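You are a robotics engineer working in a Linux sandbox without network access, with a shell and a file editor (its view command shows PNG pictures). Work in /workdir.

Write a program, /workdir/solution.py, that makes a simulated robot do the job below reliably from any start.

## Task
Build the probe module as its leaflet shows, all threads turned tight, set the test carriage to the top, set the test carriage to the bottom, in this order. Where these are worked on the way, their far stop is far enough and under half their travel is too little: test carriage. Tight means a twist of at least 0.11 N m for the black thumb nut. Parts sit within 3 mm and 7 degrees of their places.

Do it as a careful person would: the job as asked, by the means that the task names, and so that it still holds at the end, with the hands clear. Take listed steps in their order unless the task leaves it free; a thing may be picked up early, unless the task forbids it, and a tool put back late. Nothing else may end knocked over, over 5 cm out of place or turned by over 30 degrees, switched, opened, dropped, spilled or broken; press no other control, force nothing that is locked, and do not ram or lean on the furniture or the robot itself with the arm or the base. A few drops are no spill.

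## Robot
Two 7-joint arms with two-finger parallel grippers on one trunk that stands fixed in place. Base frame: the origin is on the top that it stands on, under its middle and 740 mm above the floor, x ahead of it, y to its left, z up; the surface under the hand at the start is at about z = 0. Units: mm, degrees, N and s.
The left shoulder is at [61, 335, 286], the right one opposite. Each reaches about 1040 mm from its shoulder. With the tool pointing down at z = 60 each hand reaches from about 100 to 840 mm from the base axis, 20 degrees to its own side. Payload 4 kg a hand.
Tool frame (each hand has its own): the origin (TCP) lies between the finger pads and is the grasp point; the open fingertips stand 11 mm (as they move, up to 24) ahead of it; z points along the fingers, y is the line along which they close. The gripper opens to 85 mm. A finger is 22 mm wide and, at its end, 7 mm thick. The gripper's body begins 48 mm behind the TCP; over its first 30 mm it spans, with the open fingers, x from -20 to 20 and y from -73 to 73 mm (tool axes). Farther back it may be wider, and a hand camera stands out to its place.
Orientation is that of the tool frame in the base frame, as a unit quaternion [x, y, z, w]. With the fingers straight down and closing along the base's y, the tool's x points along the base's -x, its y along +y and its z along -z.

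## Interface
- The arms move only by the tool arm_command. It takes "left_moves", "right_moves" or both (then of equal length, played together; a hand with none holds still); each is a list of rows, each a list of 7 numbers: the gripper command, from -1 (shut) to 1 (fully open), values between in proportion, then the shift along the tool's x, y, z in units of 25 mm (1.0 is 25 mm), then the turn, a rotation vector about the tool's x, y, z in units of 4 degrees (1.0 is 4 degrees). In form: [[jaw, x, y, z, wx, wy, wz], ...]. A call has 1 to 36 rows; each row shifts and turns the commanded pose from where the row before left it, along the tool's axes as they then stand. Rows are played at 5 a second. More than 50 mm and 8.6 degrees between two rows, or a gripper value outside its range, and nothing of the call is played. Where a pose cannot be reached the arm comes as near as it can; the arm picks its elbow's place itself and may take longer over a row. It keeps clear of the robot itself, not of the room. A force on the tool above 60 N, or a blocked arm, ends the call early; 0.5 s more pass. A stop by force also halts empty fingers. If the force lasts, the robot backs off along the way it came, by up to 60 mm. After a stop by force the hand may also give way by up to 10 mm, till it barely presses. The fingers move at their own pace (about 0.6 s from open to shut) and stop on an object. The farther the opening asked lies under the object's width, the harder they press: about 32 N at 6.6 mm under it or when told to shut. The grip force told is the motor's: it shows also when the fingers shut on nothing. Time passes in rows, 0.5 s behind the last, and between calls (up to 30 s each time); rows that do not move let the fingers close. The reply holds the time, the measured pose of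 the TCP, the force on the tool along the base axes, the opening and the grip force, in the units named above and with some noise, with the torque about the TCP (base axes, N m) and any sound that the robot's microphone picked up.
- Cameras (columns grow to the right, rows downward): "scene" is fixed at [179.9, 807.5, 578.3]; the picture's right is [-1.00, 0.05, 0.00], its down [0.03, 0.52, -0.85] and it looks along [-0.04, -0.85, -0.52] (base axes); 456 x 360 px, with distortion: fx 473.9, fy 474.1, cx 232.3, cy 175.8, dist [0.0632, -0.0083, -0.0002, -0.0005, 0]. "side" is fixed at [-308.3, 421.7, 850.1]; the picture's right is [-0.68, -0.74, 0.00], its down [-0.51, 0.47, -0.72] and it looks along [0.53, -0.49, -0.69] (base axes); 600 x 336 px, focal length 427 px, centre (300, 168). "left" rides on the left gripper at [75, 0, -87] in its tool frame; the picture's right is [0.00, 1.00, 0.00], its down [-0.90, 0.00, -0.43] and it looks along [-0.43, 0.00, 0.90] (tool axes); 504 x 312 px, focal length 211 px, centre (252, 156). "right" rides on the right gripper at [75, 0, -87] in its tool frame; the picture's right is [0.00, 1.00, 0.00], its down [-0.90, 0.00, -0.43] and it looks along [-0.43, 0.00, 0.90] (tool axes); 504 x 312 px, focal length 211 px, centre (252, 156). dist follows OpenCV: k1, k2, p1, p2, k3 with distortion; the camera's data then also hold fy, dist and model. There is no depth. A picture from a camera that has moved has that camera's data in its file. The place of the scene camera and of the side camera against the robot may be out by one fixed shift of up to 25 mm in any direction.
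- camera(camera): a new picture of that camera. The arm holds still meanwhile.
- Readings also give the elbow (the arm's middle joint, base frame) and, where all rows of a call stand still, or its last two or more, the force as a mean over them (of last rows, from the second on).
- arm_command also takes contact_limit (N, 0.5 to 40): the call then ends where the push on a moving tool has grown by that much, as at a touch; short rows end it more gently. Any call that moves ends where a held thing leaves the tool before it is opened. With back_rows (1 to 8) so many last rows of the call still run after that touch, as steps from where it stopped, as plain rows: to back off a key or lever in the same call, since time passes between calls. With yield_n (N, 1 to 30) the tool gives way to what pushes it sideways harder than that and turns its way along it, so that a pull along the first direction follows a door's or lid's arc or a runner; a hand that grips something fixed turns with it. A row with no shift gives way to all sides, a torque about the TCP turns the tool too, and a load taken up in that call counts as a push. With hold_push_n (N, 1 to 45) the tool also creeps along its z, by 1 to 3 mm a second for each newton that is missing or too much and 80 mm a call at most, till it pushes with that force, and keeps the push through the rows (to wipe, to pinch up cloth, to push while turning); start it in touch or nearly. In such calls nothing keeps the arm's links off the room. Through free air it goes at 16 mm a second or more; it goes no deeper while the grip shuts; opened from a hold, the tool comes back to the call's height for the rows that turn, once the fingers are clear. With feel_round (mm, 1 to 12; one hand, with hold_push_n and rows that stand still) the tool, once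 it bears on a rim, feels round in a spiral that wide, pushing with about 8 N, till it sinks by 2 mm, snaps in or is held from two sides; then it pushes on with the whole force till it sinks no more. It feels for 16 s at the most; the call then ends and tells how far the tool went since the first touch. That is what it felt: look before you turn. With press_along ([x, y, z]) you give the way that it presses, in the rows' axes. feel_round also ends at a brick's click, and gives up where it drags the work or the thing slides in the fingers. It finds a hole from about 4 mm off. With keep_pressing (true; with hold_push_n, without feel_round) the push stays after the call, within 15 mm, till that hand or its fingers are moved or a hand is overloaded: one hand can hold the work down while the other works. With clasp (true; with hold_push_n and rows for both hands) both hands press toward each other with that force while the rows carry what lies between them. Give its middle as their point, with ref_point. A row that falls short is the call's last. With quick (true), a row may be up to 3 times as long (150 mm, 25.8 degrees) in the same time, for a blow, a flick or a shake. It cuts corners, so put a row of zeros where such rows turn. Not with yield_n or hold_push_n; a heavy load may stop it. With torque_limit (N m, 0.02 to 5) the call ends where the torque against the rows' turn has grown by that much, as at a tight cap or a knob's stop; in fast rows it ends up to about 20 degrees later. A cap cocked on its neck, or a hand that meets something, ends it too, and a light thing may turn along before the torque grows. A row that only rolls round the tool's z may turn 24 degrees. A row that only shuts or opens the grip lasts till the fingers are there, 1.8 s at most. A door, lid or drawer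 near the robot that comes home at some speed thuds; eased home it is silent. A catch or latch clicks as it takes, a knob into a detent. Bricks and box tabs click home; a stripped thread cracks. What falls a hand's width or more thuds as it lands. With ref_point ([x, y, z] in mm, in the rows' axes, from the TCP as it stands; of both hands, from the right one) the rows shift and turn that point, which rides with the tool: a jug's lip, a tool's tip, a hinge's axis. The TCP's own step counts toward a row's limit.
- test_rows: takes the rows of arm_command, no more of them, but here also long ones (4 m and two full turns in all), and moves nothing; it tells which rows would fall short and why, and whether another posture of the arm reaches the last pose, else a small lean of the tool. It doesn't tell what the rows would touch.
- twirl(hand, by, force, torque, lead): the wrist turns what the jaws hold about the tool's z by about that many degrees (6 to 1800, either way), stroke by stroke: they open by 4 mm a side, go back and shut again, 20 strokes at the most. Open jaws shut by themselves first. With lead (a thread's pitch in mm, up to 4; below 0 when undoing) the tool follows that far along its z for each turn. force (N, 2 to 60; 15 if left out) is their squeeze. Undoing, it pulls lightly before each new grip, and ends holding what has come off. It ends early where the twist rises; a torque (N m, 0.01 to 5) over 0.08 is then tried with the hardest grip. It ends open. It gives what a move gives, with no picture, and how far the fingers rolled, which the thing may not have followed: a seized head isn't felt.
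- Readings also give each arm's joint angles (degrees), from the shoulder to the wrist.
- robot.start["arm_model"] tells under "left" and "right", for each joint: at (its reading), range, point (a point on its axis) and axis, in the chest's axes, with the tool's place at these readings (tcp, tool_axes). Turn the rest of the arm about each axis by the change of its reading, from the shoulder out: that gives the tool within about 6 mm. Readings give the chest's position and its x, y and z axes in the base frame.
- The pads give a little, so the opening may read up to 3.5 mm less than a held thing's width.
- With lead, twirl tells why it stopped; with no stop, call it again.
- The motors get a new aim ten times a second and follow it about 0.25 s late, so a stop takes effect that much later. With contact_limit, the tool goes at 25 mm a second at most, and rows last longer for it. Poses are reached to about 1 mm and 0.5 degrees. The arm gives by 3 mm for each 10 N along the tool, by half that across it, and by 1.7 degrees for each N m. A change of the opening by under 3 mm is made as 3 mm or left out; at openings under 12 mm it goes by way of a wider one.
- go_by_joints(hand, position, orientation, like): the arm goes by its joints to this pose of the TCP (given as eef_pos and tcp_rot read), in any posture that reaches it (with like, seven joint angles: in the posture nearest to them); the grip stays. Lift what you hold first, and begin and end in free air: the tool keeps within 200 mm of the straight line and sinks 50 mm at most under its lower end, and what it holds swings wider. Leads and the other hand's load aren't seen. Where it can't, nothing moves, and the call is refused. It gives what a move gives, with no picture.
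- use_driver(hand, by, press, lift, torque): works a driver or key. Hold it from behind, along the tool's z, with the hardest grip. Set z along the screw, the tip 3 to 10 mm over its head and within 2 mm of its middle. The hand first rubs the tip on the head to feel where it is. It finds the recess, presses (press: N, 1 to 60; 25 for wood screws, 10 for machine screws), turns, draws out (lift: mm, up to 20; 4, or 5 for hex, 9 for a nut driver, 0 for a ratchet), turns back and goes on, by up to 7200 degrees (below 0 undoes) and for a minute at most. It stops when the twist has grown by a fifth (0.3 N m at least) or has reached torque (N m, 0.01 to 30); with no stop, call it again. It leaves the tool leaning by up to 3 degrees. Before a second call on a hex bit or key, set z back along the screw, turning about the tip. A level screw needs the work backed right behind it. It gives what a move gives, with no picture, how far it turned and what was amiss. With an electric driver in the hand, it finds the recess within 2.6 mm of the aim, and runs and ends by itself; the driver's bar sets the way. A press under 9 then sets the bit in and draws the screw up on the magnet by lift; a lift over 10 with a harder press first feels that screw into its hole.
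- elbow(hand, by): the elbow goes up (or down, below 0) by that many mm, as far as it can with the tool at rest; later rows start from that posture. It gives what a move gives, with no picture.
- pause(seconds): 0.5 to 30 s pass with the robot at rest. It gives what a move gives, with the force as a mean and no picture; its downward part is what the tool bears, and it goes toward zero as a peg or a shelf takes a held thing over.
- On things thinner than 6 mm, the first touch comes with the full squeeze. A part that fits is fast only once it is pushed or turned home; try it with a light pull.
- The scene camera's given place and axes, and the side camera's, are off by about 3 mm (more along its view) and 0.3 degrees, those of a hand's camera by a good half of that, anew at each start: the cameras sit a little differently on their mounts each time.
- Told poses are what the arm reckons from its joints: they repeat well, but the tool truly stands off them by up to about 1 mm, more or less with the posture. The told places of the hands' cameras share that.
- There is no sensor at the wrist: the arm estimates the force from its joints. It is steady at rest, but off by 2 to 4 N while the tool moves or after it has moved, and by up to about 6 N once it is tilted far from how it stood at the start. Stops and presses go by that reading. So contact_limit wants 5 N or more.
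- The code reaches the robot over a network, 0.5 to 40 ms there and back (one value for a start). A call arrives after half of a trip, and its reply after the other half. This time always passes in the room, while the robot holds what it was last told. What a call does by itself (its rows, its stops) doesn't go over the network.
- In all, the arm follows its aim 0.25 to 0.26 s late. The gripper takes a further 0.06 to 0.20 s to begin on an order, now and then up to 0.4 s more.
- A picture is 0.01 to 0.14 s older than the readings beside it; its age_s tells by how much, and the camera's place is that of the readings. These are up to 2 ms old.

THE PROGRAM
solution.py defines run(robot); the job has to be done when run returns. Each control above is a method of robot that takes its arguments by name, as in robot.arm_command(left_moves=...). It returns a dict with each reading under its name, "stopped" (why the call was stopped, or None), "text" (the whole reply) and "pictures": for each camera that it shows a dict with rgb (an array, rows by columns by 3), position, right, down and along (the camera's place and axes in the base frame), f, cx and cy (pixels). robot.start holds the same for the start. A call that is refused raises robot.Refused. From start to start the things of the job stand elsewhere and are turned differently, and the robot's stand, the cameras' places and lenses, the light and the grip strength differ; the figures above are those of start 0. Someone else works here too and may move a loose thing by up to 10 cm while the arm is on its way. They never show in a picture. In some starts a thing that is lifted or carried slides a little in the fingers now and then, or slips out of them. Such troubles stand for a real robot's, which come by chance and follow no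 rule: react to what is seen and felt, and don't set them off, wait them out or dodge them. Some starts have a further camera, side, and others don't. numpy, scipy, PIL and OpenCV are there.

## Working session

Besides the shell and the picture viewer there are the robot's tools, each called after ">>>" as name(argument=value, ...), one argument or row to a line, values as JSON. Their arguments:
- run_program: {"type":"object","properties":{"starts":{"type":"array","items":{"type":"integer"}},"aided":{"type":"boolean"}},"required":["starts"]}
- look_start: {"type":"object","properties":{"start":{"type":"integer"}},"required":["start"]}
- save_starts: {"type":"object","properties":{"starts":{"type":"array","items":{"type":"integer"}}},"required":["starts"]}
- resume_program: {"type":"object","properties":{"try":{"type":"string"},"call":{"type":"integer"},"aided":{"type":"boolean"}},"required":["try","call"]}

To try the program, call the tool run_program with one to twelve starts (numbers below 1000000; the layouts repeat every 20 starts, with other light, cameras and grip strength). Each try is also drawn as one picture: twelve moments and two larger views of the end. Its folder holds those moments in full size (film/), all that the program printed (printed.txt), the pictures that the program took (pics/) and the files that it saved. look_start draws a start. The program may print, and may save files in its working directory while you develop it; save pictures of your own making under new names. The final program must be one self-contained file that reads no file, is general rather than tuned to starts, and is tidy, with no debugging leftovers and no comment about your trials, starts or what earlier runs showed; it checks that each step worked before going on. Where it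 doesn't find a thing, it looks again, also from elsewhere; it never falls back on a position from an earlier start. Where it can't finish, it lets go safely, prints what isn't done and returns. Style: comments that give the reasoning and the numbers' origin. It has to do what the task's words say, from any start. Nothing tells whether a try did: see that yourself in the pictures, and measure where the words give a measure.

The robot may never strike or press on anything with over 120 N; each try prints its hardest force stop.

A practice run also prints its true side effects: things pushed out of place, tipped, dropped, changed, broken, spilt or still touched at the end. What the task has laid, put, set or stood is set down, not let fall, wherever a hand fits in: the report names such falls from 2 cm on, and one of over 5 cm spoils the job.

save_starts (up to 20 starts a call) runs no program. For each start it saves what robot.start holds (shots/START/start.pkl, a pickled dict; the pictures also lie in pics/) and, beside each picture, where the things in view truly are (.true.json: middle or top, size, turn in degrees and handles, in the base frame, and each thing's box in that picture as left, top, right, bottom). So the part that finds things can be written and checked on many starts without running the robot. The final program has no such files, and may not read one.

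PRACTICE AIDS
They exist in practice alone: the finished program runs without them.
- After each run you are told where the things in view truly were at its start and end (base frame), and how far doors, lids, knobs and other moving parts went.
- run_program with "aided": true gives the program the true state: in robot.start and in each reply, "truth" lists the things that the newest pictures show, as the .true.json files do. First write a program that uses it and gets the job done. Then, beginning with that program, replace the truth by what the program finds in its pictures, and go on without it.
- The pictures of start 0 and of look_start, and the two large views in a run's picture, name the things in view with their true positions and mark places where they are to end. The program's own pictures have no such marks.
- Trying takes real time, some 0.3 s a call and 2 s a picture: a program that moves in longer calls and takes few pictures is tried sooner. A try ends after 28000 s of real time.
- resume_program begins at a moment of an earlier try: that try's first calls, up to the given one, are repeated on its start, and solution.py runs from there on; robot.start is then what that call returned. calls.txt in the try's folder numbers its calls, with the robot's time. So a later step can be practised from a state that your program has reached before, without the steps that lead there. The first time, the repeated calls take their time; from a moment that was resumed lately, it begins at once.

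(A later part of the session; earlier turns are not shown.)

```bash
cd /workdir && sed -n 1,450p dev/job.py
```

```text
# ----------------------------------------------------------------------------- ways to take hold

HOVER = STUD_TOP + 14    # the height of a part's underside while it is lined up over the plate


def grasps(part, tipped, lows, pitches, asides):
    """Tool poses that pinch a part so that it can be put down resting `tipped`, each with a cost.

    The fingertips are then at one of the heights `lows`; `asides` shift them across the part.
    """
    kind, body = part.kind, part.shape.solids[0]
    rest, floor = resting(kind, tipped), part.foot
    axis = part.pose @ (body.centre + np.arange(0.25 - body.half[2], body.half[2], 0.5)[:, None] * UP)
    # The turns about the part's axis that leave it the same; for a round one, from that at which the fingers close level.
    turns = np.arange(0, 360.0, min(kind.period, 180) or 15) + (0 if kind.period else bearing(part.pose.R[2]))
    # One that lies may also be taken by its ends, if there is no room beside it; a spring would give.
    yaws = [0, 180, 90, 270] if part.lying and tipped % 180 and kind is not SPRING else [0, 180]
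    for spin, yaw in lattice(turns, yaws) if tipped else lattice([0], turns):
        frame = part.pose.turned(spin) @ rest.inverse    # rides with the part, and is level once it rests so
        by_ends = bool(tipped and yaw % 180)
        centre = rest @ (part.shape.middle if by_ends else body.centre)
        t = fingertip(width(kind, Pose(R=turn(X, 90.0 * by_ends))))
        corners = np.array([[11, 0, t], [-11, 0, t]])
        for pitch in pitches:
            R = pointing(yaw, float(pitch))
            lean, slope = angle(frame.R @ R[:, 2], -UP), abs(UP @ frame.R @ R[:, 1])
            if lean > 66 or slope > (0.7 if part.views else 0.15):
                continue
            for low in lows:
                for aside in asides:
                    p = centre - (t - 10) * R[:, 2] + aside * turn(UP, yaw) @ X
                    p[2] = low - (corners @ R.T)[:, 2].min()
                    tool = frame @ Pose(p, R)
                    tool = tool.shifted(max(0, floor + 1.8 - (tool @ corners)[:, 2].min()) * UP)
                    x, _, z = (tool.inverse @ axis).T
                    held = 0.5 * ((np.abs(x) < 9.5) & (z < t - 1)).sum()    # mm of its length that lie between the pads
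                    if held > 4 or kind is BOARD and part.lying:
                        yield tool, lean / 5 + 10 * slope + abs(aside) / 2 + max(0, 7 - held) + abs(low - lows[0]) / 4 + 8 * by_ends


def back(pose, by):
    return pose @ Pose([0, 0, -by])


def way_out(part, tool):
    """The tool poses that take a part away: straight up from the module, else off its ground and back along the fingers."""
    if part.aloft:
        return [tool.shifted(max(HOVER - part.foot, 20) * share * UP) for share in (0.5, 1)]
    rise = (17 if part.in_holder else 2) * UP
    return [back(tool, by).shifted(rise) for by in (0, 50, 120)]


# ----------------------------------------------------------------------------- the job

AWKWARD = 30.0    # a grasp that costs more than this is very flat or very tight
RAISED = 65.0    # the carriage is lifted by this much to get at what lies under it: less than half its travel


class Job:
    def __init__(self, robot):
        if DBG.job: self.__dict__ = DBG.job; return  #dbg
        robot = Spy(robot)  #dbg
        self.link = Link(robot)
        DBG.link = self.link  #dbg
        self.arms = [Arm(self.link, name) for name in ("left", "right")]
        self.bench = Bench([Thing(MAST, Pose())] + [Thing(ARM_FOOT, Pose(arm.chain.shoulder)) for arm in self.arms])
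        self.holder_shift = np.zeros(3)    # how far the holder has been slid from its place
        self.tries = []    # the tool poses that have been looked or grasped from in this step
        self.fallen = []    # the parts that have fallen and not been looked for since
        self.checked = []    # those that have been seen to sit in their places

    # ---- getting about

    def other(self, arm):
        return self.arms[arm is self.arms[0]]

    def back_off(self, arm, things):
        """Gets a hand clear: up or back along its fingers, and once it is above the studs, to wherever there is room."""
        stations, lift = [arm.pose], self.bench.raised if self.bench.stand else 0
        while len(stations) < 8 and hand_gaps(arm.hand, stations[-1:], things, arm.load, LOOSE_TOP)[0] < SPARE:
            here, ways = stations[-1], [UP]
            if hand_gaps(arm.hand, [here], [], arm.load, STUD_TOP + lift)[0] > 5:
                ways += [unit(way) for way in lattice([-1, 0, 1], [-1, 0, 1], [0, 1]) if way[:2].any()]
            if not arm.part or here.p[2] < PLATE + lift:
                ways.append(-here.z)
            ways = [here.way_to(here.shifted(25 * way), 5, 8) for way in ways]
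            stations.append(max(ways, key=lambda way: np.minimum(clearance(arm.hand, way, things), SPARE).sum())[-1])
        note('  back off',[p.p.round() for p in stations])  #dbg
        arm.slide(*stations, pace=(15, 8))

    def travel(self, arm, posture, things):
        """Takes an arm to a posture. Its way by the joints is not exactly known, so that has to begin in the clear."""
        if hand_gaps(arm.hand, [arm.pose], things, arm.load, LOOSE_TOP)[0] < ROOM:
            self.back_off(arm, things)
        things = things + self.other(arm).as_things()
        try:
            travel(arm, posture, things)
        except Refused:
            # The robot wants more room about itself than was reckoned. It has that at the parking place.
            for goal in ([*PARKED[:6], arm.joints[6]], [*PARKED[:6], posture[6]], posture):
                travel(arm, np.array(goal), things)

    def park(self, arm, things):
        if np.abs(arm.joints - PARKED)[:6].max() > 2:
            self.travel(arm, PARKED, things)
        arm.busy = False

    def begin(self, plan, things=None):
        """Takes an arm to the first pose of a plan, with the other one out of its way."""
        arm, things = plan.arm, things or self.bench.things()
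        self.park(self.other(arm), things)
        arm.busy = True
        if not arm.part and arm.asked > plan.opening + 20:
            arm.set_opening(plan.opening)
        arm.balked.append(plan.posture)
        self.travel(arm, plan.posture, things)
        if not arm.part:
            arm.asked = plan.opening
        arm.slide(plan.route[0])
        arm.balked.pop()

    @staticmethod
    def is_at(plan):
        return plan.arm.busy and np.abs(plan.posture - plan.arm.joints).max() < 12

    def tried(self, tool):
        """How often a pose within 45 mm and 21 degrees of this one has been tried in this step."""
        return sum(np.linalg.norm(tool.p - other.p) < 45 and np.trace(tool.R.T @ other.R) > 2.87 for other in self.tries)

    # ---- looking

    def survey(self):
        """Looks the whole bench over from above the height of anything on it."""
        # Nothing is known yet, so the hands stay high and the elbows within 110 mm outside the shoulders.
        unknown = [box(100, 900, -600, 700, 0, 290), box(-400, 900, -600, self.arms[1].chain.shoulder[1] - 110, 0, 1200),
                   box(600, 900, -600, 700, 0, 1200)]
        things = self.bench.fixed + [Thing(Shape([solid], 400), Pose()) for solid in unknown]
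        views = [arm.look() for arm in self.arms]
        for arm in self.arms:
            if arm.pose.p[2] < 345:
                arm.slide(arm.pose.shifted((345 - arm.pose.p[2]) * UP))
        for shift in (0, 80):
            for arm in self.arms:
                for x, y, yaw in ((220, 250, -90), (420, 250, -90), (420, 20, -90), (220, 20, -90), (300, 130, 0)):
                    pose = Pose([x + shift, arm.side * (y + shift), 335], pointing(arm.side * yaw))
                    if plan := cheapest([Option(0, [pose], 85)], [arm], things):
                        self.begin(plan, things)
                        views.append(arm.look())
            if self.bench.find_stand(views):
                return self.bench.update(views, REACHED)
        raise Trouble("the test stand was not found")

    def view_of(self, spot, things, earlier=()):
        """A view of a spot and the ground about it, or None; from elsewhere each time, and well apart from `earlier` views."""
        ground = lattice([-20, 0, 20], [-20, 0, 20], [0]) + [*spot[:2], spot[2] if spot[2] > PLATE else 8]
        ground = ground[np.min([thing.distance(ground) for thing in self.bench.steady], 0) > 3]
        options = []
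        for yaw, pitch, distance in lattice(np.arange(0, 360, 30), [0, 20, 40], [210, 240, 280]) if len(ground) else ():
            # The spot is to show 12 degrees above the picture's middle, clear of the fingers.
            R, line = pointing(yaw, pitch), pointing(yaw, pitch + 13)[:, 2]
            camera = ground.mean(0) - distance * line
            hidden = 1 - in_sight(camera, ground, self.bench.steady).mean()
            alike = sum(max(0, 45 - angle(line, spot - view.camera.p)) for view in earlier)
            tool = Pose(camera - R @ self.arms[0].nominal.p, R)
            options.append(Option(25 * hidden + pitch / 20 + distance / 50 + alike / 3 + 6 * self.tried(tool), [tool], 60))
        plan = cheapest(options, self.arms, things)
        if not plan:
            return None
        note('INSPECT',np.round(spot),plan.arm.name,round(plan.route[0].yaw),round(180-plan.route[0].tilt),round(plan.cost,1))  #dbg
        self.tries += plan.route
        self.begin(plan, things)
        return plan.arm.look()

    def inspect(self, spot, sought=None):
        if view := self.view_of(spot, self.bench.things()):
            self.bench.update([view], square(spot, 170), sought)

    def views_about(self, spot):
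        """Views of a spot from up to four sides. Something may stand up anywhere about it."""
        views, shroud = [], Thing(Shape([rod(70, 0, spot[2] + 90)], 15), Pose(spot * [1, 1, 0]))
        for _ in range(4):
            if view := self.view_of(spot, self.bench.things() + [shroud], views):
                views.append(view)
        return views

    def look_under(self, fallen):
        """Looks for a part that has fallen: it may have come to rest on anything, at any angle."""
        bench = self.bench
        bench.sightings = [part for part in bench.sightings if part is not fallen]
        spot = np.array([*fallen.middle[:2], support(fallen.middle, bench.steady, fallen.middle[2] + 10) + 10])
        if len(views := self.views_about(spot)) > 1:
            bench.find_fallen(fallen.kind, views, spot)
        # The spring and the board are held so lightly that it may have knocked them out.
        if bench.carriage.distance(spot) < 70 and bench.wanted(COVER):
            self.checked = [part for part in self.checked if part.kind not in (SPRING, BOARD)]

    def look_again(self, part):
        if part.traced:
            self.look_under(part)
        else:
            self.inspect(part.middle, part.kind)

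    def locate(self, kind):
        """A likely sighting of a kind. Hints are followed up by turns with a search under the plate and from the hand outward."""
        bench = self.bench
        for again in (False, True):
            hand = max(self.arms, key=lambda arm: arm.busy).pose.p * [1, 1, 0]
            spots = sorted(lattice(np.arange(110, 600, 200), np.arange(-330, 400, 170), [0]), key=lambda spot: np.linalg.norm(spot - hand))
            spots = [*bench.stand @ np.array([[-35.0, 0, 0], [45, 0, 0]]), *spots]
            followed, searched = [], 0
            while searched < len(spots):
                hints = sorted((part for part in bench.sightings if part.kind is kind), key=lambda part: -part.score)
                if bench.best(kind) and bench.best(kind).score > LIKELY:
                    return bench.best(kind)
                hints = [part.middle for part in hints if sum(np.linalg.norm(part.middle - spot) < 25 for spot in followed) < 2]
                if hints and len(followed) <= searched:
                    followed.append(hints[0])
                    self.inspect(hints[0], kind)
                else:
                    self.inspect(spots[searched], kind)
                    searched += 1
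            if not again and bench.raised < 10:
                self.move_carriage(RAISED)
        raise Lost(f"the {kind.name} was not found")

    # ---- taking a part

    def place_options(self, kind, grip, x):
        """Ways to bring a part that is held like this home: a pose beside the plate, one above the seat, and the seat.

        Views from the first two give the plate's depth.
        """
        for yaw, side in lattice(np.arange(0, 360, kind.period or 15), [-1, 1]):
            home = self.bench.carriage.pose @ Pose([x, 0, kind.seat], turn(UP, yaw)) @ grip.inverse
            above = home.shifted((HOVER - kind.seat) * UP)
            beside = above.shifted(side * (48 + width(kind) / 2) * self.bench.stand.R[:, 1])
            yield Option(abs(wrap(home.yaw - self.bench.stand.yaw, 180)) / 30, [beside, above, home], round(width(kind)) + 7)

    def plan_place(self, arm, kind, grip, x, things):
        return cheapest(self.place_options(kind, grip, x), [arm], things)

    def plan_aside(self, arm, kind, grip, tipped, things, near, count, further=None):
        """A way to rest a part that is held like this on a free spot of the bench, one of so many about a point."""
        if kind is BOARD and not tipped:
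            homes = [holder.pose.turned(yaw) @ grip.inverse for holder in things if holder.shape is HOLDER.shape for yaw in (0, 180)]
            return cheapest([Option(0, [down.shifted(90 * UP), down], 46) for down in homes], [arm], things)
        spots = self.bench.stand @ lattice(np.arange(-160, 41, 40), np.arange(-200, 181, 40), [0])
        spots = spots[spots[:, 0] > 140]
        room = np.min([thing.distance(spots + z * UP) for thing in things for z in (10, 45)], 0) - kind.shape.radius
        merit = np.linalg.norm(spots - near * [1, 1, 0], axis=1) / 100 + np.maximum(70 - room, 0) / 8
        opening, options = min(round(width(kind, grip)) + 14, 85), []
        # A part that sits deeper in the fingers than planned is let go a millimetre or two above the bench.
        spin = bearing(grip.R[2])    # about the part's axis, so that the hand is on its upper side if it is laid down
        held = resting(kind, tipped) @ grip.turned(spin - wrap(spin, min(kind.period, 180) or 1)).inverse
        held = held.shifted(np.clip(1.5 - hand_gaps(gripper(opening), [held], [])[0], 0, 4) * UP)
        for i in [i for i in np.argsort(merit) if room[i] > 25][:count]:
            for yaw in np.arange(0, 360.0, 30):
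                down = Pose(spots[i], turn(UP, yaw)) @ held
                options.append(Option(merit[i], [down.shifted(90 * UP), down], opening))
        return cheapest(options, [arm], things, further if tipped else None)

    def plan_pick(self, part, x):
        """How to take a part for its seat at x, and how it is to rest if it must be put down first (else None).

        With no x, it is only to be put elsewhere.
        """
        kind, things = part.kind, self.bench.things(part)

        def attempt(tipped, ways, onward):
            options = [Option(cost + extra + 10 * self.tried(tool), [back(tool, 120), back(tool, 50), tool],
                              min(round(width(kind, tool.inverse @ part.pose)) + room, 85))
                       for tool, cost in ways for room, extra in ((14, 0), (7, 3))]
            known = {}

            def further(arm, plan):
                grip = plan.route[-1].inverse @ part.pose
                skin = part.pose @ part.shape.skin
                shown = max(in_sight(tool @ arm.mount.p, skin, things).mean() for tool in plan.route[:2])
                if part.aloft:
                    clear = clearance(gripper(plan.opening), along(plan.route[-1:] + way_out(part, plan.route[-1])), things).min() > 0
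                else:
                    room = clearance(part.shape, [tool @ grip for tool in along(way_out(part, plan.route[-1]))], things)
                    clear = shown > 0.6 and room.min() > min(room[0], 2) - 1
                if not clear:
                    return np.inf
                # Grips that differ by a turn of the part that leaves it the same are put down in the same way.
                key = (arm, *np.round(grip.p), *np.round(grip.z, 1))
                if key not in known:
                    known[key] = onward(arm, grip)
                return 6 * (1 - shown) + known[key].cost / 2 if known[key] else np.inf

            return cheapest(options, self.arms, things, further)

        if x is not None and self.bench.raised < 10:
            pitches = range(-45, 46, 15) if kind.period > 90 else range(-30, 31, 15)
            ways = grasps(part, 0, (kind.low, kind.low + 2.5, kind.low + 8), pitches, (0, -4, 4))
            if plan := attempt(0, ways, lambda arm, grip: self.plan_place(arm, kind, grip, x, things)):
                return plan, None
        if part.in_holder:
            return None, None
        # A hand can right a part by a quarter turn at most. One that is upside down, or lies the wrong way, is laid down first.
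        for tipped in (0, *kind.rests[:1], 180)[:1 + (part.pose.tilt > 20) + (part.pose.tilt > 120)]:
            lows = sorted({max(1.8, kind.low + by) for by in (8, 0, -8, -16)}, key=lambda low: abs(low - kind.low))
            lows = [1.8, 5, 8 if part.aloft else -2] if tipped else lows
            ways = grasps(part, tipped, lows, (0, 15, 25, 30, 35, 45, -15, -30, -45, -55, -60, -65), (0, -6, 6))
            if plan := attempt(tipped, ways, lambda arm, grip: self.plan_aside(arm, kind, grip, tipped, things, part.middle, 8)):
                return plan, tipped
        return None, None

    def fetch(self, kind, x):
        """Takes a part of this kind so that it can be brought home; gives that arm, or None if it is found to be there."""
        bench, seen, stuck = self.bench, [], 0
        for _ in range(16):
            if bench.seated_at(kind, x):
                return None
            part = self.locate(kind)
            if part.lying and not part.traced and (views := self.views_about(part.middle)):
                bench.trace(kind, views, part.middle)
                seen = []
                continue
            if bench.raised > 10 and not bench.by_carriage(part):
                self.move_carriage(0)
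            plan, tipped = self.plan_pick(part, x)
            note('PLAN',kind.name,part.middle.round(1),round(part.pose.tilt),round(part.pose.yaw),round(part.score,2),*((plan.arm.name,'yaw',round(plan.route[-1].yaw),'lean',round(180-plan.route[-1].tilt),'open',plan.opening,'cost',round(plan.cost,1),'tipped',tipped,plan.posture.round()) if plan else ['none']),true(kind.name,part.middle))  #dbg
            if not plan and stuck > 7:
                break
            if not plan or plan.cost > AWKWARD and stuck < 2:
                # It may only have been seen badly, so it is looked at again before room is made.
                stuck += 1
                if stuck % 2 == 0:
                    self.make_room(part, stuck // 2)
                self.look_again(part)
                seen = []
            elif not (seen and self.is_at(plan)):
                self.begin(plan)
                seen = [plan.arm.look()]
                bench.update(seen, square(part.middle, 120), kind)
            else:
                taken, seen = self.pick(part, plan, seen), []
                if taken and tipped is None:
                    return plan.arm
                if taken:
                    self.set_aside(plan.arm, tipped)
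                    if bench.raised > 10:
                        self.move_carriage(0)
        raise Trouble(f"the {kind.name} could not be taken")

    def make_room(self, part, attempt):
        """Gets out of a hand's way what may hinder it at a part: by turns the carriage, and the nearest loose thing."""
        bench = self.bench
        with suppress(Blocked):
            if part.in_holder and attempt % 2:
                self.clear_holder(part)
            elif bench.by_carriage(part) and attempt % 2:
                self.move_carriage(RAISED if bench.raised < 10 else 0)
            else:
                self.clear_about(part.middle, part)

    def clear_about(self, spot, *but):
        """Puts the loose thing that stands nearest to a spot elsewhere, unless it is somebody else's."""
        near = [part for part in self.bench.loose if part.kind is not STRANGER and part not in but
                and 3 < part.distance(spot) < 60 and not part.in_holder]
        for part in sorted(near, key=lambda part: part.distance(spot)):
            note('CLEAR',part.kind.name,part.middle.round())  #dbg
            if part.kind is HOLDER:
                shifts = 30 * turn(UP, np.arange(0, 360.0, 30)) @ X
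                return self.slide_holder(sorted(shifts, key=lambda shift: -part.distance(spot - shift))[:4])
            if self.move_aside(part):
                break
        return None

    def move_aside(self, part):
        """Has a go at putting a part elsewhere; tells whether there was a way to."""
        plan, tipped = self.plan_pick(part, None)
        if plan:
            self.begin(plan)
            if self.pick(part, plan, [plan.arm.look()]):
                self.set_aside(plan.arm, tipped)
        return bool(plan)

    def take_hold(self, part, plan, views):
        """Shuts the fingers on a part after a second look from nearer; tells whether it is between them."""
        arm, bench, kind = plan.arm, self.bench, part.kind
        far, near, tool = plan.route[:3]
        others, grip = bench.things(part), tool.inverse @ part.pose
        self.tries.append(tool)
        arm.asked = plan.opening
        arm.slide(far, near)
        views = views + [arm.look()]
        there = bench.confirm(part, views)
        tool = part.pose @ grip.inverse
        if there and np.trace(tool.R.T @ near.R) < 0:
            # It lies the other way round than was thought.
            arm.slide(far)
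            return False
        if not there or hand_gaps(arm.hand, [tool], others)[0] < -0.5:
            arm.slide(far)
            self.look_again(part)
            return False
        arm.slide(back(tool, 45))
        if arm.feel_to((tool, 5)) and np.linalg.norm(arm.pose.p - tool.p) > 2.5:
            raise Trouble(f"the fingers met something on their way to the {kind.name}")
        if kind is BOARD and part.foot < 1 and part.lying:
            # Its edges are only 2 mm over the bench, so the fingertips go right down.
            arm.press(6)
        # Shutting centres the part between the fingers.
        grip.p[[0, 2]] = (arm.pose.inverse @ part.pose).p[[0, 2]]
        arm.set_opening(0)
        note('  shut',arm.opening,arm.reading('gripper_force'),(arm.pose.p-tool.p).round(1),arm.force)  #dbg
        bench.sightings = [other for other in bench.sightings if not other.overlaps(part)]
        if not -4 < arm.opening - width(kind, grip) < 2.5:
            arm.set_opening(min(max(plan.opening, arm.opening + 8), 85))
            arm.slide(near, far, pace=(15, 8))
            self.look_again(part)
            return False
        arm.grip = grip
        self.tries.pop()
        return True

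    def pick(self, part, plan, views):
        """Takes a part and lifts it clear; tells whether it is in the hand."""
        if not self.take_hold(part, plan, views):
            return False
        arm, grip, others = plan.arm, plan.arm.grip, self.bench.things(part)
        arm.part, tool = part, arm.aim
        # The part still stands on the bench, so its height is known, and one view tells where it is across the pads.
        view = arm.look()
        self.see_load(arm,View({'rgb':view.rgb,'f':view.f,'cx':view.centre[0]+.5,'cy':view.centre[1]+.5},view.camera,view.own),view.tool)  #dbg
        seen = refine(Thing(part.shape, view.tool @ grip), [view], others, [2, 0.2, 0.01, 0.01, 0.01, 0.01], view.tool.R, 2.4)
        arm.grip = view.tool.inverse @ seen
        note('  grip',(arm.grip.p-grip.p).round(1))  #dbg
        *near, far = way_out(part, tool)
        if not part.aloft:
            arm.slide(*near, pace=(8, 8))
        elif arm.feel_to((near[0], 4), limit=12):
            # It is jammed; a pull would only lift the carriage.
            self.let_go(arm, plan.opening)
            raise Dropped(part)
        arm.slide(far)
        self.see_load(arm)  #dbg
        return True

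    def slide_holder(self, shifts):
        """Slides the holder along the bench by one of these shifts; the earlier ones are preferred."""
        bench, holder = self.bench, self.locate(HOLDER)
        load = [part for part in bench.loose if part.kind is BOARD and holder.distance(part.middle) < 12]
        things = bench.things(holder, *load)
        options = []
```

```bash
cd /workdir && sed -n 451,892p dev/job.py
```

```text
        for rank, shift in enumerate(shifts):
            room = clearance(holder.shape, along([holder.pose, holder.pose.shifted(shift)]), things)
            if room.min() > min(room[0], 4) - 0.5:
                for tool, cost in grasps(holder, 0, [HOLDER.low], range(-45, 46, 15), [0]):
                    route = [back(tool, 120), back(tool, 50), tool, tool.shifted(shift), back(tool.shifted(shift), 60)]
                    options.append(Option(cost + 3 * np.sqrt(rank), route, 50))
        plan = cheapest(options, self.arms, things)
        if not plan:
            raise Blocked("the holder cannot be moved")
        arm, shift = plan.arm, plan.route[3].p - plan.route[2].p
        note('HOLDER',holder.pose.p.round(),shift,arm.name,round(plan.cost,1))  #dbg
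        self.begin(plan)
        if self.take_hold(holder, plan, [arm.look()]):
            before = arm.pose.p
            arm.feel_to((arm.aim.shifted(shift + 0.5 * UP), 4), limit=10)
            shift = (arm.pose.p - before) * [1, 1, 0]
            for part in (holder, *load):
                part.pose = part.pose.shifted(shift)
            bench.sightings.append(holder)
            self.holder_shift = self.holder_shift + shift
            arm.ease()
            arm.set_opening(plan.opening)
            arm.slide(back(arm.aim, 60), pace=(15, 8))

    def clear_holder(self, board):
        """Slides the holder to where a hand has room to take the board straight from above."""
        things = [thing for thing in self.bench.things(board) if thing.shape is not HOLDER.shape]
        tools = [tool for tool, _ in grasps(board, 0, [BOARD.low], [0], [0])]
        shifts = lattice(np.arange(-120, 121, 10), np.arange(-120, 121, 10), [0])
        room = np.max([clearance(gripper(50), [tool.shifted(shift + z * UP) for shift in shifts for z in (0, 40, 80)], things)
                       .reshape(-1, 3).min(1) for tool in tools], 0)
        self.slide_holder(sorted(shifts[(room > 10) & shifts.any(1)], key=np.linalg.norm)[:40])

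    def see_load(self, arm, v=None, t=None):
        """A view past the load."""
        view = v or arm.look()
        if v: view.tool = t  #dbg
        load = Thing(arm.part.shape, view.tool @ arm.grip)
        out = []  #dbg
        for sp in ([3,.3,.01,.01,.01,.01],[3,.3,3,.01,4,.01]):  #dbg
            p = refine(load,[view],[],sp,view.tool.R); d = view.tool.inverse @ p  #dbg
            out += [(d.p-arm.grip.p).round(1),Rotation.from_matrix(d.R@arm.grip.R.T).as_rotvec(degrees=True)[1].round(1),match(Thing(load.shape,p),[view])[0].round(2)]  #dbg
        note('  in hand',match(load,[view])[0].round(2),*out,'w',arm.opening,'true',[((np.array(t[0])-load.middle)@view.tool.R,t[1]) for t in true(arm.part.kind.name,load.middle)])  #dbg
        keep('hand',dict(call=DBG.calls,kind=arm.part.kind.name,grip=(arm.grip.p,arm.grip.R),tool=(view.tool.p,view.tool.R),camera=(view.camera.p,view.camera.R),opening=arm.opening,true=true(arm.part.kind.name,load.middle)))  #dbg
        view.own.append(load)
        return view

    # ---- putting a part down

    def let_go(self, arm, opening):
        part, arm.part = arm.part, None
        part.pose = arm.pose @ arm.grip
        arm.ease()
        arm.set_opening(opening)
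        return part

    def set_aside(self, arm, tipped=0):
        """Stands the load on a free spot of the bench, which is looked at first; if need be far off, or on another side."""
        kind = arm.part.kind

        def dead_end(_, plan):
            """Unless the part is stood upright, a hand must be able to turn it on from where it is left."""
            part = Part(kind, plan.route[-1] @ arm.grip, traced=True)
            onward, rest = self.plan_pick(part, next(x for its, x in STEPS if its is kind))
            return 0 if onward and (rest or 0) < part.pose.tilt - 45 else 30

        for looked in range(4):
            plans = (self.plan_aside(arm, kind, arm.grip, rest, self.bench.things(), arm.part.middle, count, dead_end)
                     for rest in dict.fromkeys((tipped, 0, *kind.rests)) for count in (8, 60))
            if not (plan := next(filter(None, plans), None)):
                break
            above, down = plan.route
            note('ASIDE',down.p.round(),round(down.yaw),round(180-down.tilt),plan.posture.round())  #dbg
            if looked and self.is_at(plan):
                arm.slide(above, down.shifted(15 * UP), pace=(20, 8))
                arm.feel_to((down.shifted(3 * UP), 4), (down.shifted(-6 * UP), 1), limit=5)
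                note('  down',(arm.pose.p-down.p).round(1),arm.force)  #dbg
                self.let_go(arm, plan.opening)
                rest = down @ arm.grip
                self.bench.sightings.append(Part(kind, rest.shifted(-Thing(kind.shape, rest).foot * UP), SURE, traced=True))
                return arm.slide(down.shifted(30 * UP), above, pace=(15, 8))
            self.begin(plan)
            self.bench.update([self.see_load(arm)], square((down @ arm.grip).p, 120))
        raise Trouble(f"there is no free spot for the {kind.name}")

    def sight_stand(self, views):
        """Fits the carriage to views from this posture; they share the arm's small errors, which so drop out."""
        bench = self.bench
        before = bench.carriage.pose  #dbg
        bench.move_carriage(refine(bench.carriage, views, bench.things(bench.carriage), [1.1, 1.1, 0.7, 0.01, 0.01, 0.2], search=1.6))
        note('  stand',(bench.carriage.pose.p-before.p).round(1),bench.carriage.pose.p.round(1),round(bench.carriage.pose.yaw,2),match(bench.carriage,views,bench.things(bench.carriage))[0].round(2))  #dbg

    def insert(self, arm, home):
        """Lowers the load toward its seat, feeling for the way in where it catches; tells whether it got there."""
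        kind = arm.part.kind
        mouth = kind.mouth - kind.seat

        def excess():
            return arm.pose.p[2] - home.p[2]

        def up(by):
            return Pose([*arm.aim.p[:2], home.p[2] + by], home.R)

        arm.feel_to((up(mouth + 3), 5), (up(mouth - 3), 1.5), (up(2), 4), (up(-2), 1.2))
        note('  insert',(arm.pose.p-home.p).round(1),arm.force)  #dbg
        slack = 5 if kind is WHEEL else 2.2
        if excess() > slack:
            # A chamfer often takes it in by itself.
            arm.press(7, rows=10)
            note('  nudge',(arm.pose.p-home.p).round(1),arm.force)  #dbg
        for _ in range(2):
            if excess() > slack:
                arm.press(9, rows=3, feel_round=2 if kind is BOARD else 4)
                note('  feel',(arm.pose.p-home.p).round(1),arm.force)  #dbg
                arm.ease()
        # The pads hold a little over 20 N by friction.
        arm.press(min(kind.push, 15))
        note('  press',(arm.pose.p-home.p).round(1),arm.force)  #dbg
        # It may have slid down in the fingers; 3 mm past the mouth it stays in when let go, and is then checked by eye.
        # The board also goes all the way down beside its slot, 4.9 mm off.
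        return excess() < min(mouth - 3, 8) and np.linalg.norm((arm.pose.p - home.p)[:2]) < (2.5 if kind is BOARD else 6)

    def place(self, arm, x):
        """Brings the load to its seat; if it will not go in, it is set aside."""
        bench, kind = self.bench, arm.part.kind
        for _ in range(3):
            plan = self.plan_place(arm, kind, arm.grip, x, bench.things())
            if not plan:
                break
            note('PLACE',kind.name,'yaw',round(plan.route[2].yaw),'cost',round(plan.cost,1),plan.posture.round())  #dbg
            self.begin(plan)
            views = [self.see_load(arm)]
            arm.slide(plan.route[1])
            views.append(self.see_load(arm))
            before = bench.carriage.pose
            self.sight_stand(views)
            _, above, home = [bench.carriage.pose @ before.inverse @ pose for pose in plan.route]
            arm.slide(above)
            if not self.insert(arm, home):
                arm.ease()
                arm.slide(Pose([*arm.pose.p[:2], above.p[2]], above.R), pace=(10, 8))
                continue
            bench.seat(self.let_go(arm, plan.opening), x)
            return arm.slide(Pose([*arm.pose.p[:2], above.p[2]], arm.aim.R), pace=(15, 8))
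        self.set_aside(arm)
        raise Trouble(f"the {kind.name} would not go into its place")

    def press_home(self, part, excess):
        """Pushes a part the last of its way with the shut fingertips."""
        options = []
        for yaw in np.arange(0, 360.0, 15):
            touch = Pose(part.top + (fingertip(0) + 1) * UP, pointing(yaw))
            options.append(Option(0, [touch.shifted(max(HOVER - part.top[2], excess + 15) * UP), touch], 0))
        plan = cheapest(options, self.arms, self.bench.things(part))
        if not plan:
            raise Trouble(f"the fingers cannot get at the {part.kind.name}")
        arm, (above, touch) = plan.arm, plan.route
        self.begin(plan)
        arm.set_opening(0)
        arm.slide(touch.shifted((excess + 8) * UP), pace=(20, 8))
        arm.feel_to((touch.shifted(-3 * UP), 1.5))
        note('  touch',(arm.pose.p-touch.p).round(1),arm.force)  #dbg
        arm.press(max(part.kind.push, 20), rows=8)
        note('  pressed',(arm.pose.p-touch.p).round(1),arm.force)  #dbg
        arm.ease()
        arm.slide(above, pace=(15, 8))

    def excess(self, part):
        """Looks at a part on the plate from the side: by how many mm does it stand too high? None if it is not there."""
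        bench, options = self.bench, []
        spot, mount = part.middle, self.arms[0].nominal
        for side, yaw, pitch in lattice([-120, -105, -90, -75, -60, 60, 75, 90, 105, 120], np.arange(0, 360, 30), [0, 25]):
            # From 45 degrees above, a millimetre of height makes most of a pixel.
            eye, R = spot + 150 * (bench.stand.R @ turn(UP, side) @ X + UP), pointing(yaw, pitch)
            right, down, depth = (spot - eye) @ R @ mount.R
            if abs(right) < 0.9 * depth and -0.5 * depth < down < 0.15 * depth:
                best = 115 if part.kind is BOARD else 90    # from right beside it, the board would be seen edge-on
                tool = Pose(eye - R @ mount.p, R)
                options.append(Option(abs(abs(side) - best) / 10 + 6 * self.tried(tool), [tool], 36))
        plan = cheapest(options, self.arms, bench.things())
        if not plan:
            raise Trouble(f"there is no view of the {part.kind.name}")
        self.tries += plan.route
        self.begin(plan)
        view = plan.arm.look()
        others = bench.things(part)
        # One view leaves the distance open, but that is the same for the part as for the plate.
        carriage = refine(bench.carriage, [view], bench.things(bench.carriage), [1.1, 1.1, 0.3, 0.01, 0.01, 0.1], search=1.6)
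        seen = Thing(part.shape, carriage @ bench.carriage.pose.inverse @ part.pose)
        shifts = lattice([-0.7, 0, 0.7], [0], np.arange(-2.5, 24, 0.5))
        # Upright edges tell nothing of the height, so each edge counts by how far it moves when the part is raised.
        edges = view.outline(seen, others)
        weights = np.abs((unit(view.project(edges.points + UP) - edges.pixels) * edges.normals).sum(1))
        scores = view.agreement(edges, shifts) @ weights / max(weights.sum(), 15) if len(weights) else np.zeros(len(shifts))
        keep('check',dict(call=DBG.calls,kind=part.kind.name,pose=(seen.pose.p,seen.pose.R),camera=(view.camera.p,view.camera.R)))  #dbg
        # Rings along a part, such as the spring's coils, repeat; the seat is given the benefit of the doubt.
        best = (scores * np.where(shifts[:, 2] < 2, 1, 0.85)).argmax()
        seen.pose = seen.pose.shifted(shifts[best])
        score = scores[best] * (0.3 + 0.7 * paint_share(seen, [Cues(view, bench.steady)], others))
        note('CHECK',part.kind.name,shifts[best],round(scores[best],2),round(score,2),'else',shifts[(scores*(shifts[:,2]>2.9)).argmax()],(scores*(shifts[:,2]>2.9)).max().round(2),(carriage.p-bench.carriage.pose.p).round(1),plan.arm.name,round(plan.route[0].yaw),part.middle.round(1),true(part.kind.name,part.middle))  #dbg
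        return shifts[best, 2] if score > HINT else None

    def check(self, part):
        """Makes sure that a part that has been put in sits in its place; one that stands proud is pressed down first."""
        excess = self.excess(part)
        if excess is None or excess > 2:
            excess = self.excess(part)
        if excess is not None and excess > 2 and part.kind is not NUT:
            self.press_home(part, excess)
            excess = self.excess(part)
        if excess is None:
            self.bench.seated.remove(part)
            raise Dropped(part)
        if excess > 2:
            # A nut that stands proud is turned again; any other part is loose again.
            part.pose, part.score = part.pose.shifted(excess * UP), SURE
            if part.kind is not NUT:
                self.bench.seated.remove(part)
                self.bench.sightings.append(part)
            raise Trouble(f"the {part.kind.name} does not sit in its place")
        self.checked.append(part)

    def tighten(self, nut, x):
        """Screws a nut down onto the cover, stroke by stroke, till it is tight."""
        bench, options = self.bench, []
        rise = (NUT.low + fingertip(width(NUT))) * UP
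        to_go = nut.pose.p[2] - bench.raised - NUT_TIGHT
        for yaw, sweep in lattice(np.arange(0, 360, 15), [180, 120]):
            grip = Pose(nut.pose.p + rise, pointing(yaw))
            route = [grip.shifted(19 * UP - 1.5 * x * bench.stand.R[:, 0]), grip.shifted(19 * UP), grip]
            route += [grip.shifted(-to_go * UP).turned(a) for a in np.linspace(0, sweep, 5)[1:]]
            options.append(Option(1500 / sweep, route, 27))
        plan = cheapest(options, self.arms, bench.things(nut))
        if not plan:
            raise Trouble("there is no room to turn the thumb nut")
        arm, (_, above, grip, *_, end) = plan.arm, plan.route
        note('TIGHTEN',arm.name,round(grip.yaw),round(end.yaw),round(plan.cost,1),plan.posture.round())  #dbg
        self.begin(plan)
        views = [arm.look()]
        arm.slide(above)
        self.sight_stand(views + [arm.look()])
        grip = Pose(nut.pose.p + rise, grip.R)
        if arm.feel_to((grip, 5)) and arm.pose.p[2] > grip.p[2] + 2.5:
            raise Trouble("the fingers met something on their way to the thumb nut")

        def rolled(pose):
            return wrap(grip.yaw - pose.yaw - 150) + 150

        def roll(pose, by):
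            return [pose.turned(a) for a in np.linspace(0, by, int(abs(by) / 23.5) + 2)]

        def stroke(by, **limit):
            """Shuts, turns, opens and turns back; tells whether the turn was stopped, and how far it went."""
            arm.asked = 0
            # A first row that stands still lasts till the fingers are shut or open. The hand then bears down a little,
            # or it would lift the carriage by the nut.
            stopped = arm.play([arm.aim] + roll(arm.aim.shifted(-1.5 * UP), by), **limit)
            if arm.opening < width(NUT) - 5:
                raise Trouble("the thumb nut is not between the fingers")
            advance = max(rolled(arm.pose), 10) / 360 * THREAD_PITCH
            nut.pose = nut.pose.shifted(-np.clip(to_go, 0, advance) * UP)
            note('  stroke',round(to_go-advance,2),(arm.pose.p-nut.pose.p-rise).round(1),round(rolled(arm.pose)),arm.opening,arm.force,arm.reading('moment'))  #dbg
            arm.asked = plan.opening
            arm.play(roll(arm.aim, -rolled(arm.aim)) + [Pose(nut.pose.p + rise, grip.R)], rest=0)
            if to_go < .5 and TRACE_NUT: arm.look(); note('    nut',true('nut',nut.middle))  #dbg
            return bool(stopped), advance

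        # The wrist's torque reading wanders by 0.15 N m, so the nut is taken to be down once three strokes have been
        # stopped by a rise of 0.3 N m, or else once it has been given two turns more than it should need.
        stops = 0
        while stops < 3 and to_go > -2 * THREAD_PITCH:
            stopped, advance = stroke(rolled(end), **({"torque_limit": 0.3} if to_go < THREAD_PITCH / 2 else {}))
            stops, to_go = stops + stopped, to_go - advance
        # The last stroke goes on till the pads slip on the nut: that takes 0.14 N m with a grip of 22 N, 0.25 with 39 N.
        stroke(rolled(end))
        arm.slide(above, pace=(15, 8))

    @property
    def to_build(self):
        return [(kind, x) for kind, x in STEPS if not self.checked or self.bench.seated_at(kind, x) not in self.checked]

    def build_on(self):
        """The next step of the leaflet, from wherever it has got to. What has fallen onto the module goes first."""
        bench = self.bench
        in_the_way = [part.kind for part in bench.loose if part.aloft]
        if COVER in in_the_way and self.to_build[0][0] is not COVER:
            if not self.move_aside(bench.best(COVER)):
                raise Trouble("the cover cannot be taken off the module")
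            return
        kind, x = min(self.to_build, key=lambda step: step[0] not in in_the_way or step[0] is COVER)
        if arm := self.fetch(kind, x):
            self.place(arm, x)
        part = bench.seated_at(kind, x)
        if kind is NUT:
            self.tighten(part, x)
        elif kind.push > 15:
            self.press_home(part, 2)
        self.check(part)
        self.tries.clear()
        self.return_holder()

    def return_holder(self):
        """Slides the holder back as far as there is room, if it has been moved by much: within 50 mm it counts as in place."""
        for _ in range(3):
            off = np.linalg.norm(self.holder_shift)
            if off > 35:
                with suppress(Blocked):
                    self.slide_holder([self.holder_shift * (left / off - 1) for left in (0, 10, 20, 30)])

    # ---- the carriage

    def plan_carriage(self, heights):
        """A way to take the carriage by its handle, and to go to these heights with it."""
        bench, options = self.bench, []
        bare = Thing(Shape(CARRIAGE.solids[:-1], 2.5), bench.carriage.pose)
        for yaw, lean, outward in lattice([90, -90], [10, 20, 30, 45], [0, 7, 14, 20]):
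            # The fingers close across the handle, and lean away from the module.
            R = bench.stand.R @ pointing(yaw, lean * np.sign(yaw))
            tool = Pose(bench.carriage.pose @ (HANDLE - outward * Y) - (fingertip(15) - 9) * R[:, 2], R)
            ends = [tool.shifted((height - bench.raised) * UP) for height in (max(heights), heights[-1])]
            route = [back(tool, 110), back(tool, 50), tool, *ends, back(ends[-1], 110)]
            for opening in (32, 24):
                gap = clearance(gripper(opening), along(route[:3]), [bare] + bench.seated).min()
                if gap > 2:
                    options.append(Option(lean / 15 + outward / 4 + max(0, 10 - gap) + (opening < 30), route, opening))
        return cheapest(options, self.arms, bench.things(bench.carriage, *bench.seated))

    def move_carriage(self, *heights):
        """Takes the carriage by its handle to each of these heights in turn; it is eased against the stops at the ends."""
        bench, handle = self.bench, self.bench.stand @ HANDLE
        for attempt in range(4):
            if plan := self.plan_carriage(heights):
                break
            # What is in the way may only have been seen badly.
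            if attempt == 2:
                self.clear_about(handle)
            self.inspect(handle)
        else:
            raise Blocked("there is no way to the carriage's handle")
        arm, before = plan.arm, bench.carriage.pose
        note('CARRIAGE',heights,arm.name,round(plan.route[2].yaw),round(180-plan.route[2].tilt),(before.inverse@plan.route[2]).p.round(1),plan.opening,round(plan.cost,1),plan.posture.round())  #dbg
        self.begin(plan)
        views = [arm.look()]
        arm.slide(plan.route[1])
        self.sight_stand(views + [arm.look()])
        tool = bench.carriage.pose @ before.inverse @ plan.route[2]
        arm.slide(back(tool, 30))
        if arm.feel_to((tool, 5)) and np.linalg.norm(arm.pose.p - tool.p) > 3:
            raise Trouble("the fingers met something on their way to the handle")
        arm.set_opening(0)
        note('  shut',arm.opening,(arm.pose.p-tool.p).round(1),arm.force)  #dbg
        reached = []
        if 11 < arm.opening < 18:
            below = arm.pose.p[2] - bench.raised
            for height in heights:
                way = np.sign(height - bench.raised)
                goal = Pose([*tool.p[:2], below + height], tool.R)
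                legs = [(goal.shifted(-8 * way * UP), 5), (goal.shifted(4 * way * UP), 2)] if height in (0, TRAVEL) else [(goal, 5)]
                touched = arm.feel_to(*legs, limit=15)
                self.link.call("pause", seconds=1.0)
                bench.move_carriage(bench.carriage.pose.shifted((np.clip(arm.pose.p[2] - below, 0, TRAVEL) - bench.raised) * UP))
                note('  moved',round(bench.raised,1),touched,arm.force,arm.opening)  #dbg
                arm.look(); note('  truth',true('carriage'))  #dbg
                reached.append(abs(bench.raised - height) < 3)
            # The hand gives way after a touch, and takes the carriage with it.
            if heights[-1] == 0:
                arm.press(4)
            arm.ease()
        arm.set_opening(plan.opening)
        arm.slide(back(arm.aim, 50), pace=(15, 8))
        views = [arm.look()]
        arm.slide(back(arm.aim, 60))
        self.sight_stand(views + [arm.look()])
        note('  truth',true('carriage'))  #dbg
        if not (reached and all(reached) and abs(bench.raised - heights[-1]) < 3):
            self.inspect(handle)
            raise Trouble("the carriage did not go where it should")

    # ---- the whole

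    def recover(self):
        """After trouble: gets the hands clear and empty, and finds what has fallen."""
        for arm in self.arms:
            if arm.busy:
                if not arm.part and arm.asked == 0:
                    arm.set_opening(min(arm.opening + 10, 85))
                self.back_off(arm, self.bench.things() if self.bench.stand else [])
            if arm.part:
                self.set_aside(arm)
        while self.fallen:
            self.look_under(self.fallen[0])
            self.fallen.pop(0)

    def persist(self, step):
        """Tries a step till it goes without trouble, up to five times."""
        why = None
        for _ in range(5):
            try:
                if why:
                    self.recover()
                return step()
            except Lost:
                raise
            except Trouble as trouble:
                why = str(trouble)
                if isinstance(trouble, Dropped):
                    self.fallen.append(trouble.part)
            note('TROUBLE',why); DBG.troubles+=1  #dbg
            if DBG.troubles>MAX_TROUBLES: raise Lost('practice: '+why)  #dbg
        raise Trouble(why)

    def finish(self):
        self.fallen.clear()
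        self.recover()
        for arm in self.arms:
            if self.bench.stand:
                self.park(arm, self.bench.things())


def run(robot):
    restore(robot)  #dbg
    job = Job(robot)
    try:
        if job.bench.stand: job.survey = lambda: None  #dbg
        job.persist(job.survey)
        # A step is done over if a falling part may have undone it.
        for _ in range(2 * len(STEPS)):
            if job.to_build:
                save(job)  #dbg
                job.persist(job.build_on)
        if job.to_build:
            raise Trouble("parts kept coming out again")
        save(job)  #dbg
        job.persist(lambda: job.move_carriage(TRAVEL, 0))
    except Trouble as trouble:
        left = [f"the {kind.name}" for kind, _ in job.to_build] + ["the carriage's run to the top and the bottom"]
        print(f"Stopped, because {trouble}. Not done: {', '.join(left)}.")
    try:
        job.persist(job.finish)
    except Trouble as trouble:
        print(f"The hands are not clear, because {trouble}.")
    note('END',len(job.to_build))  #dbg
```

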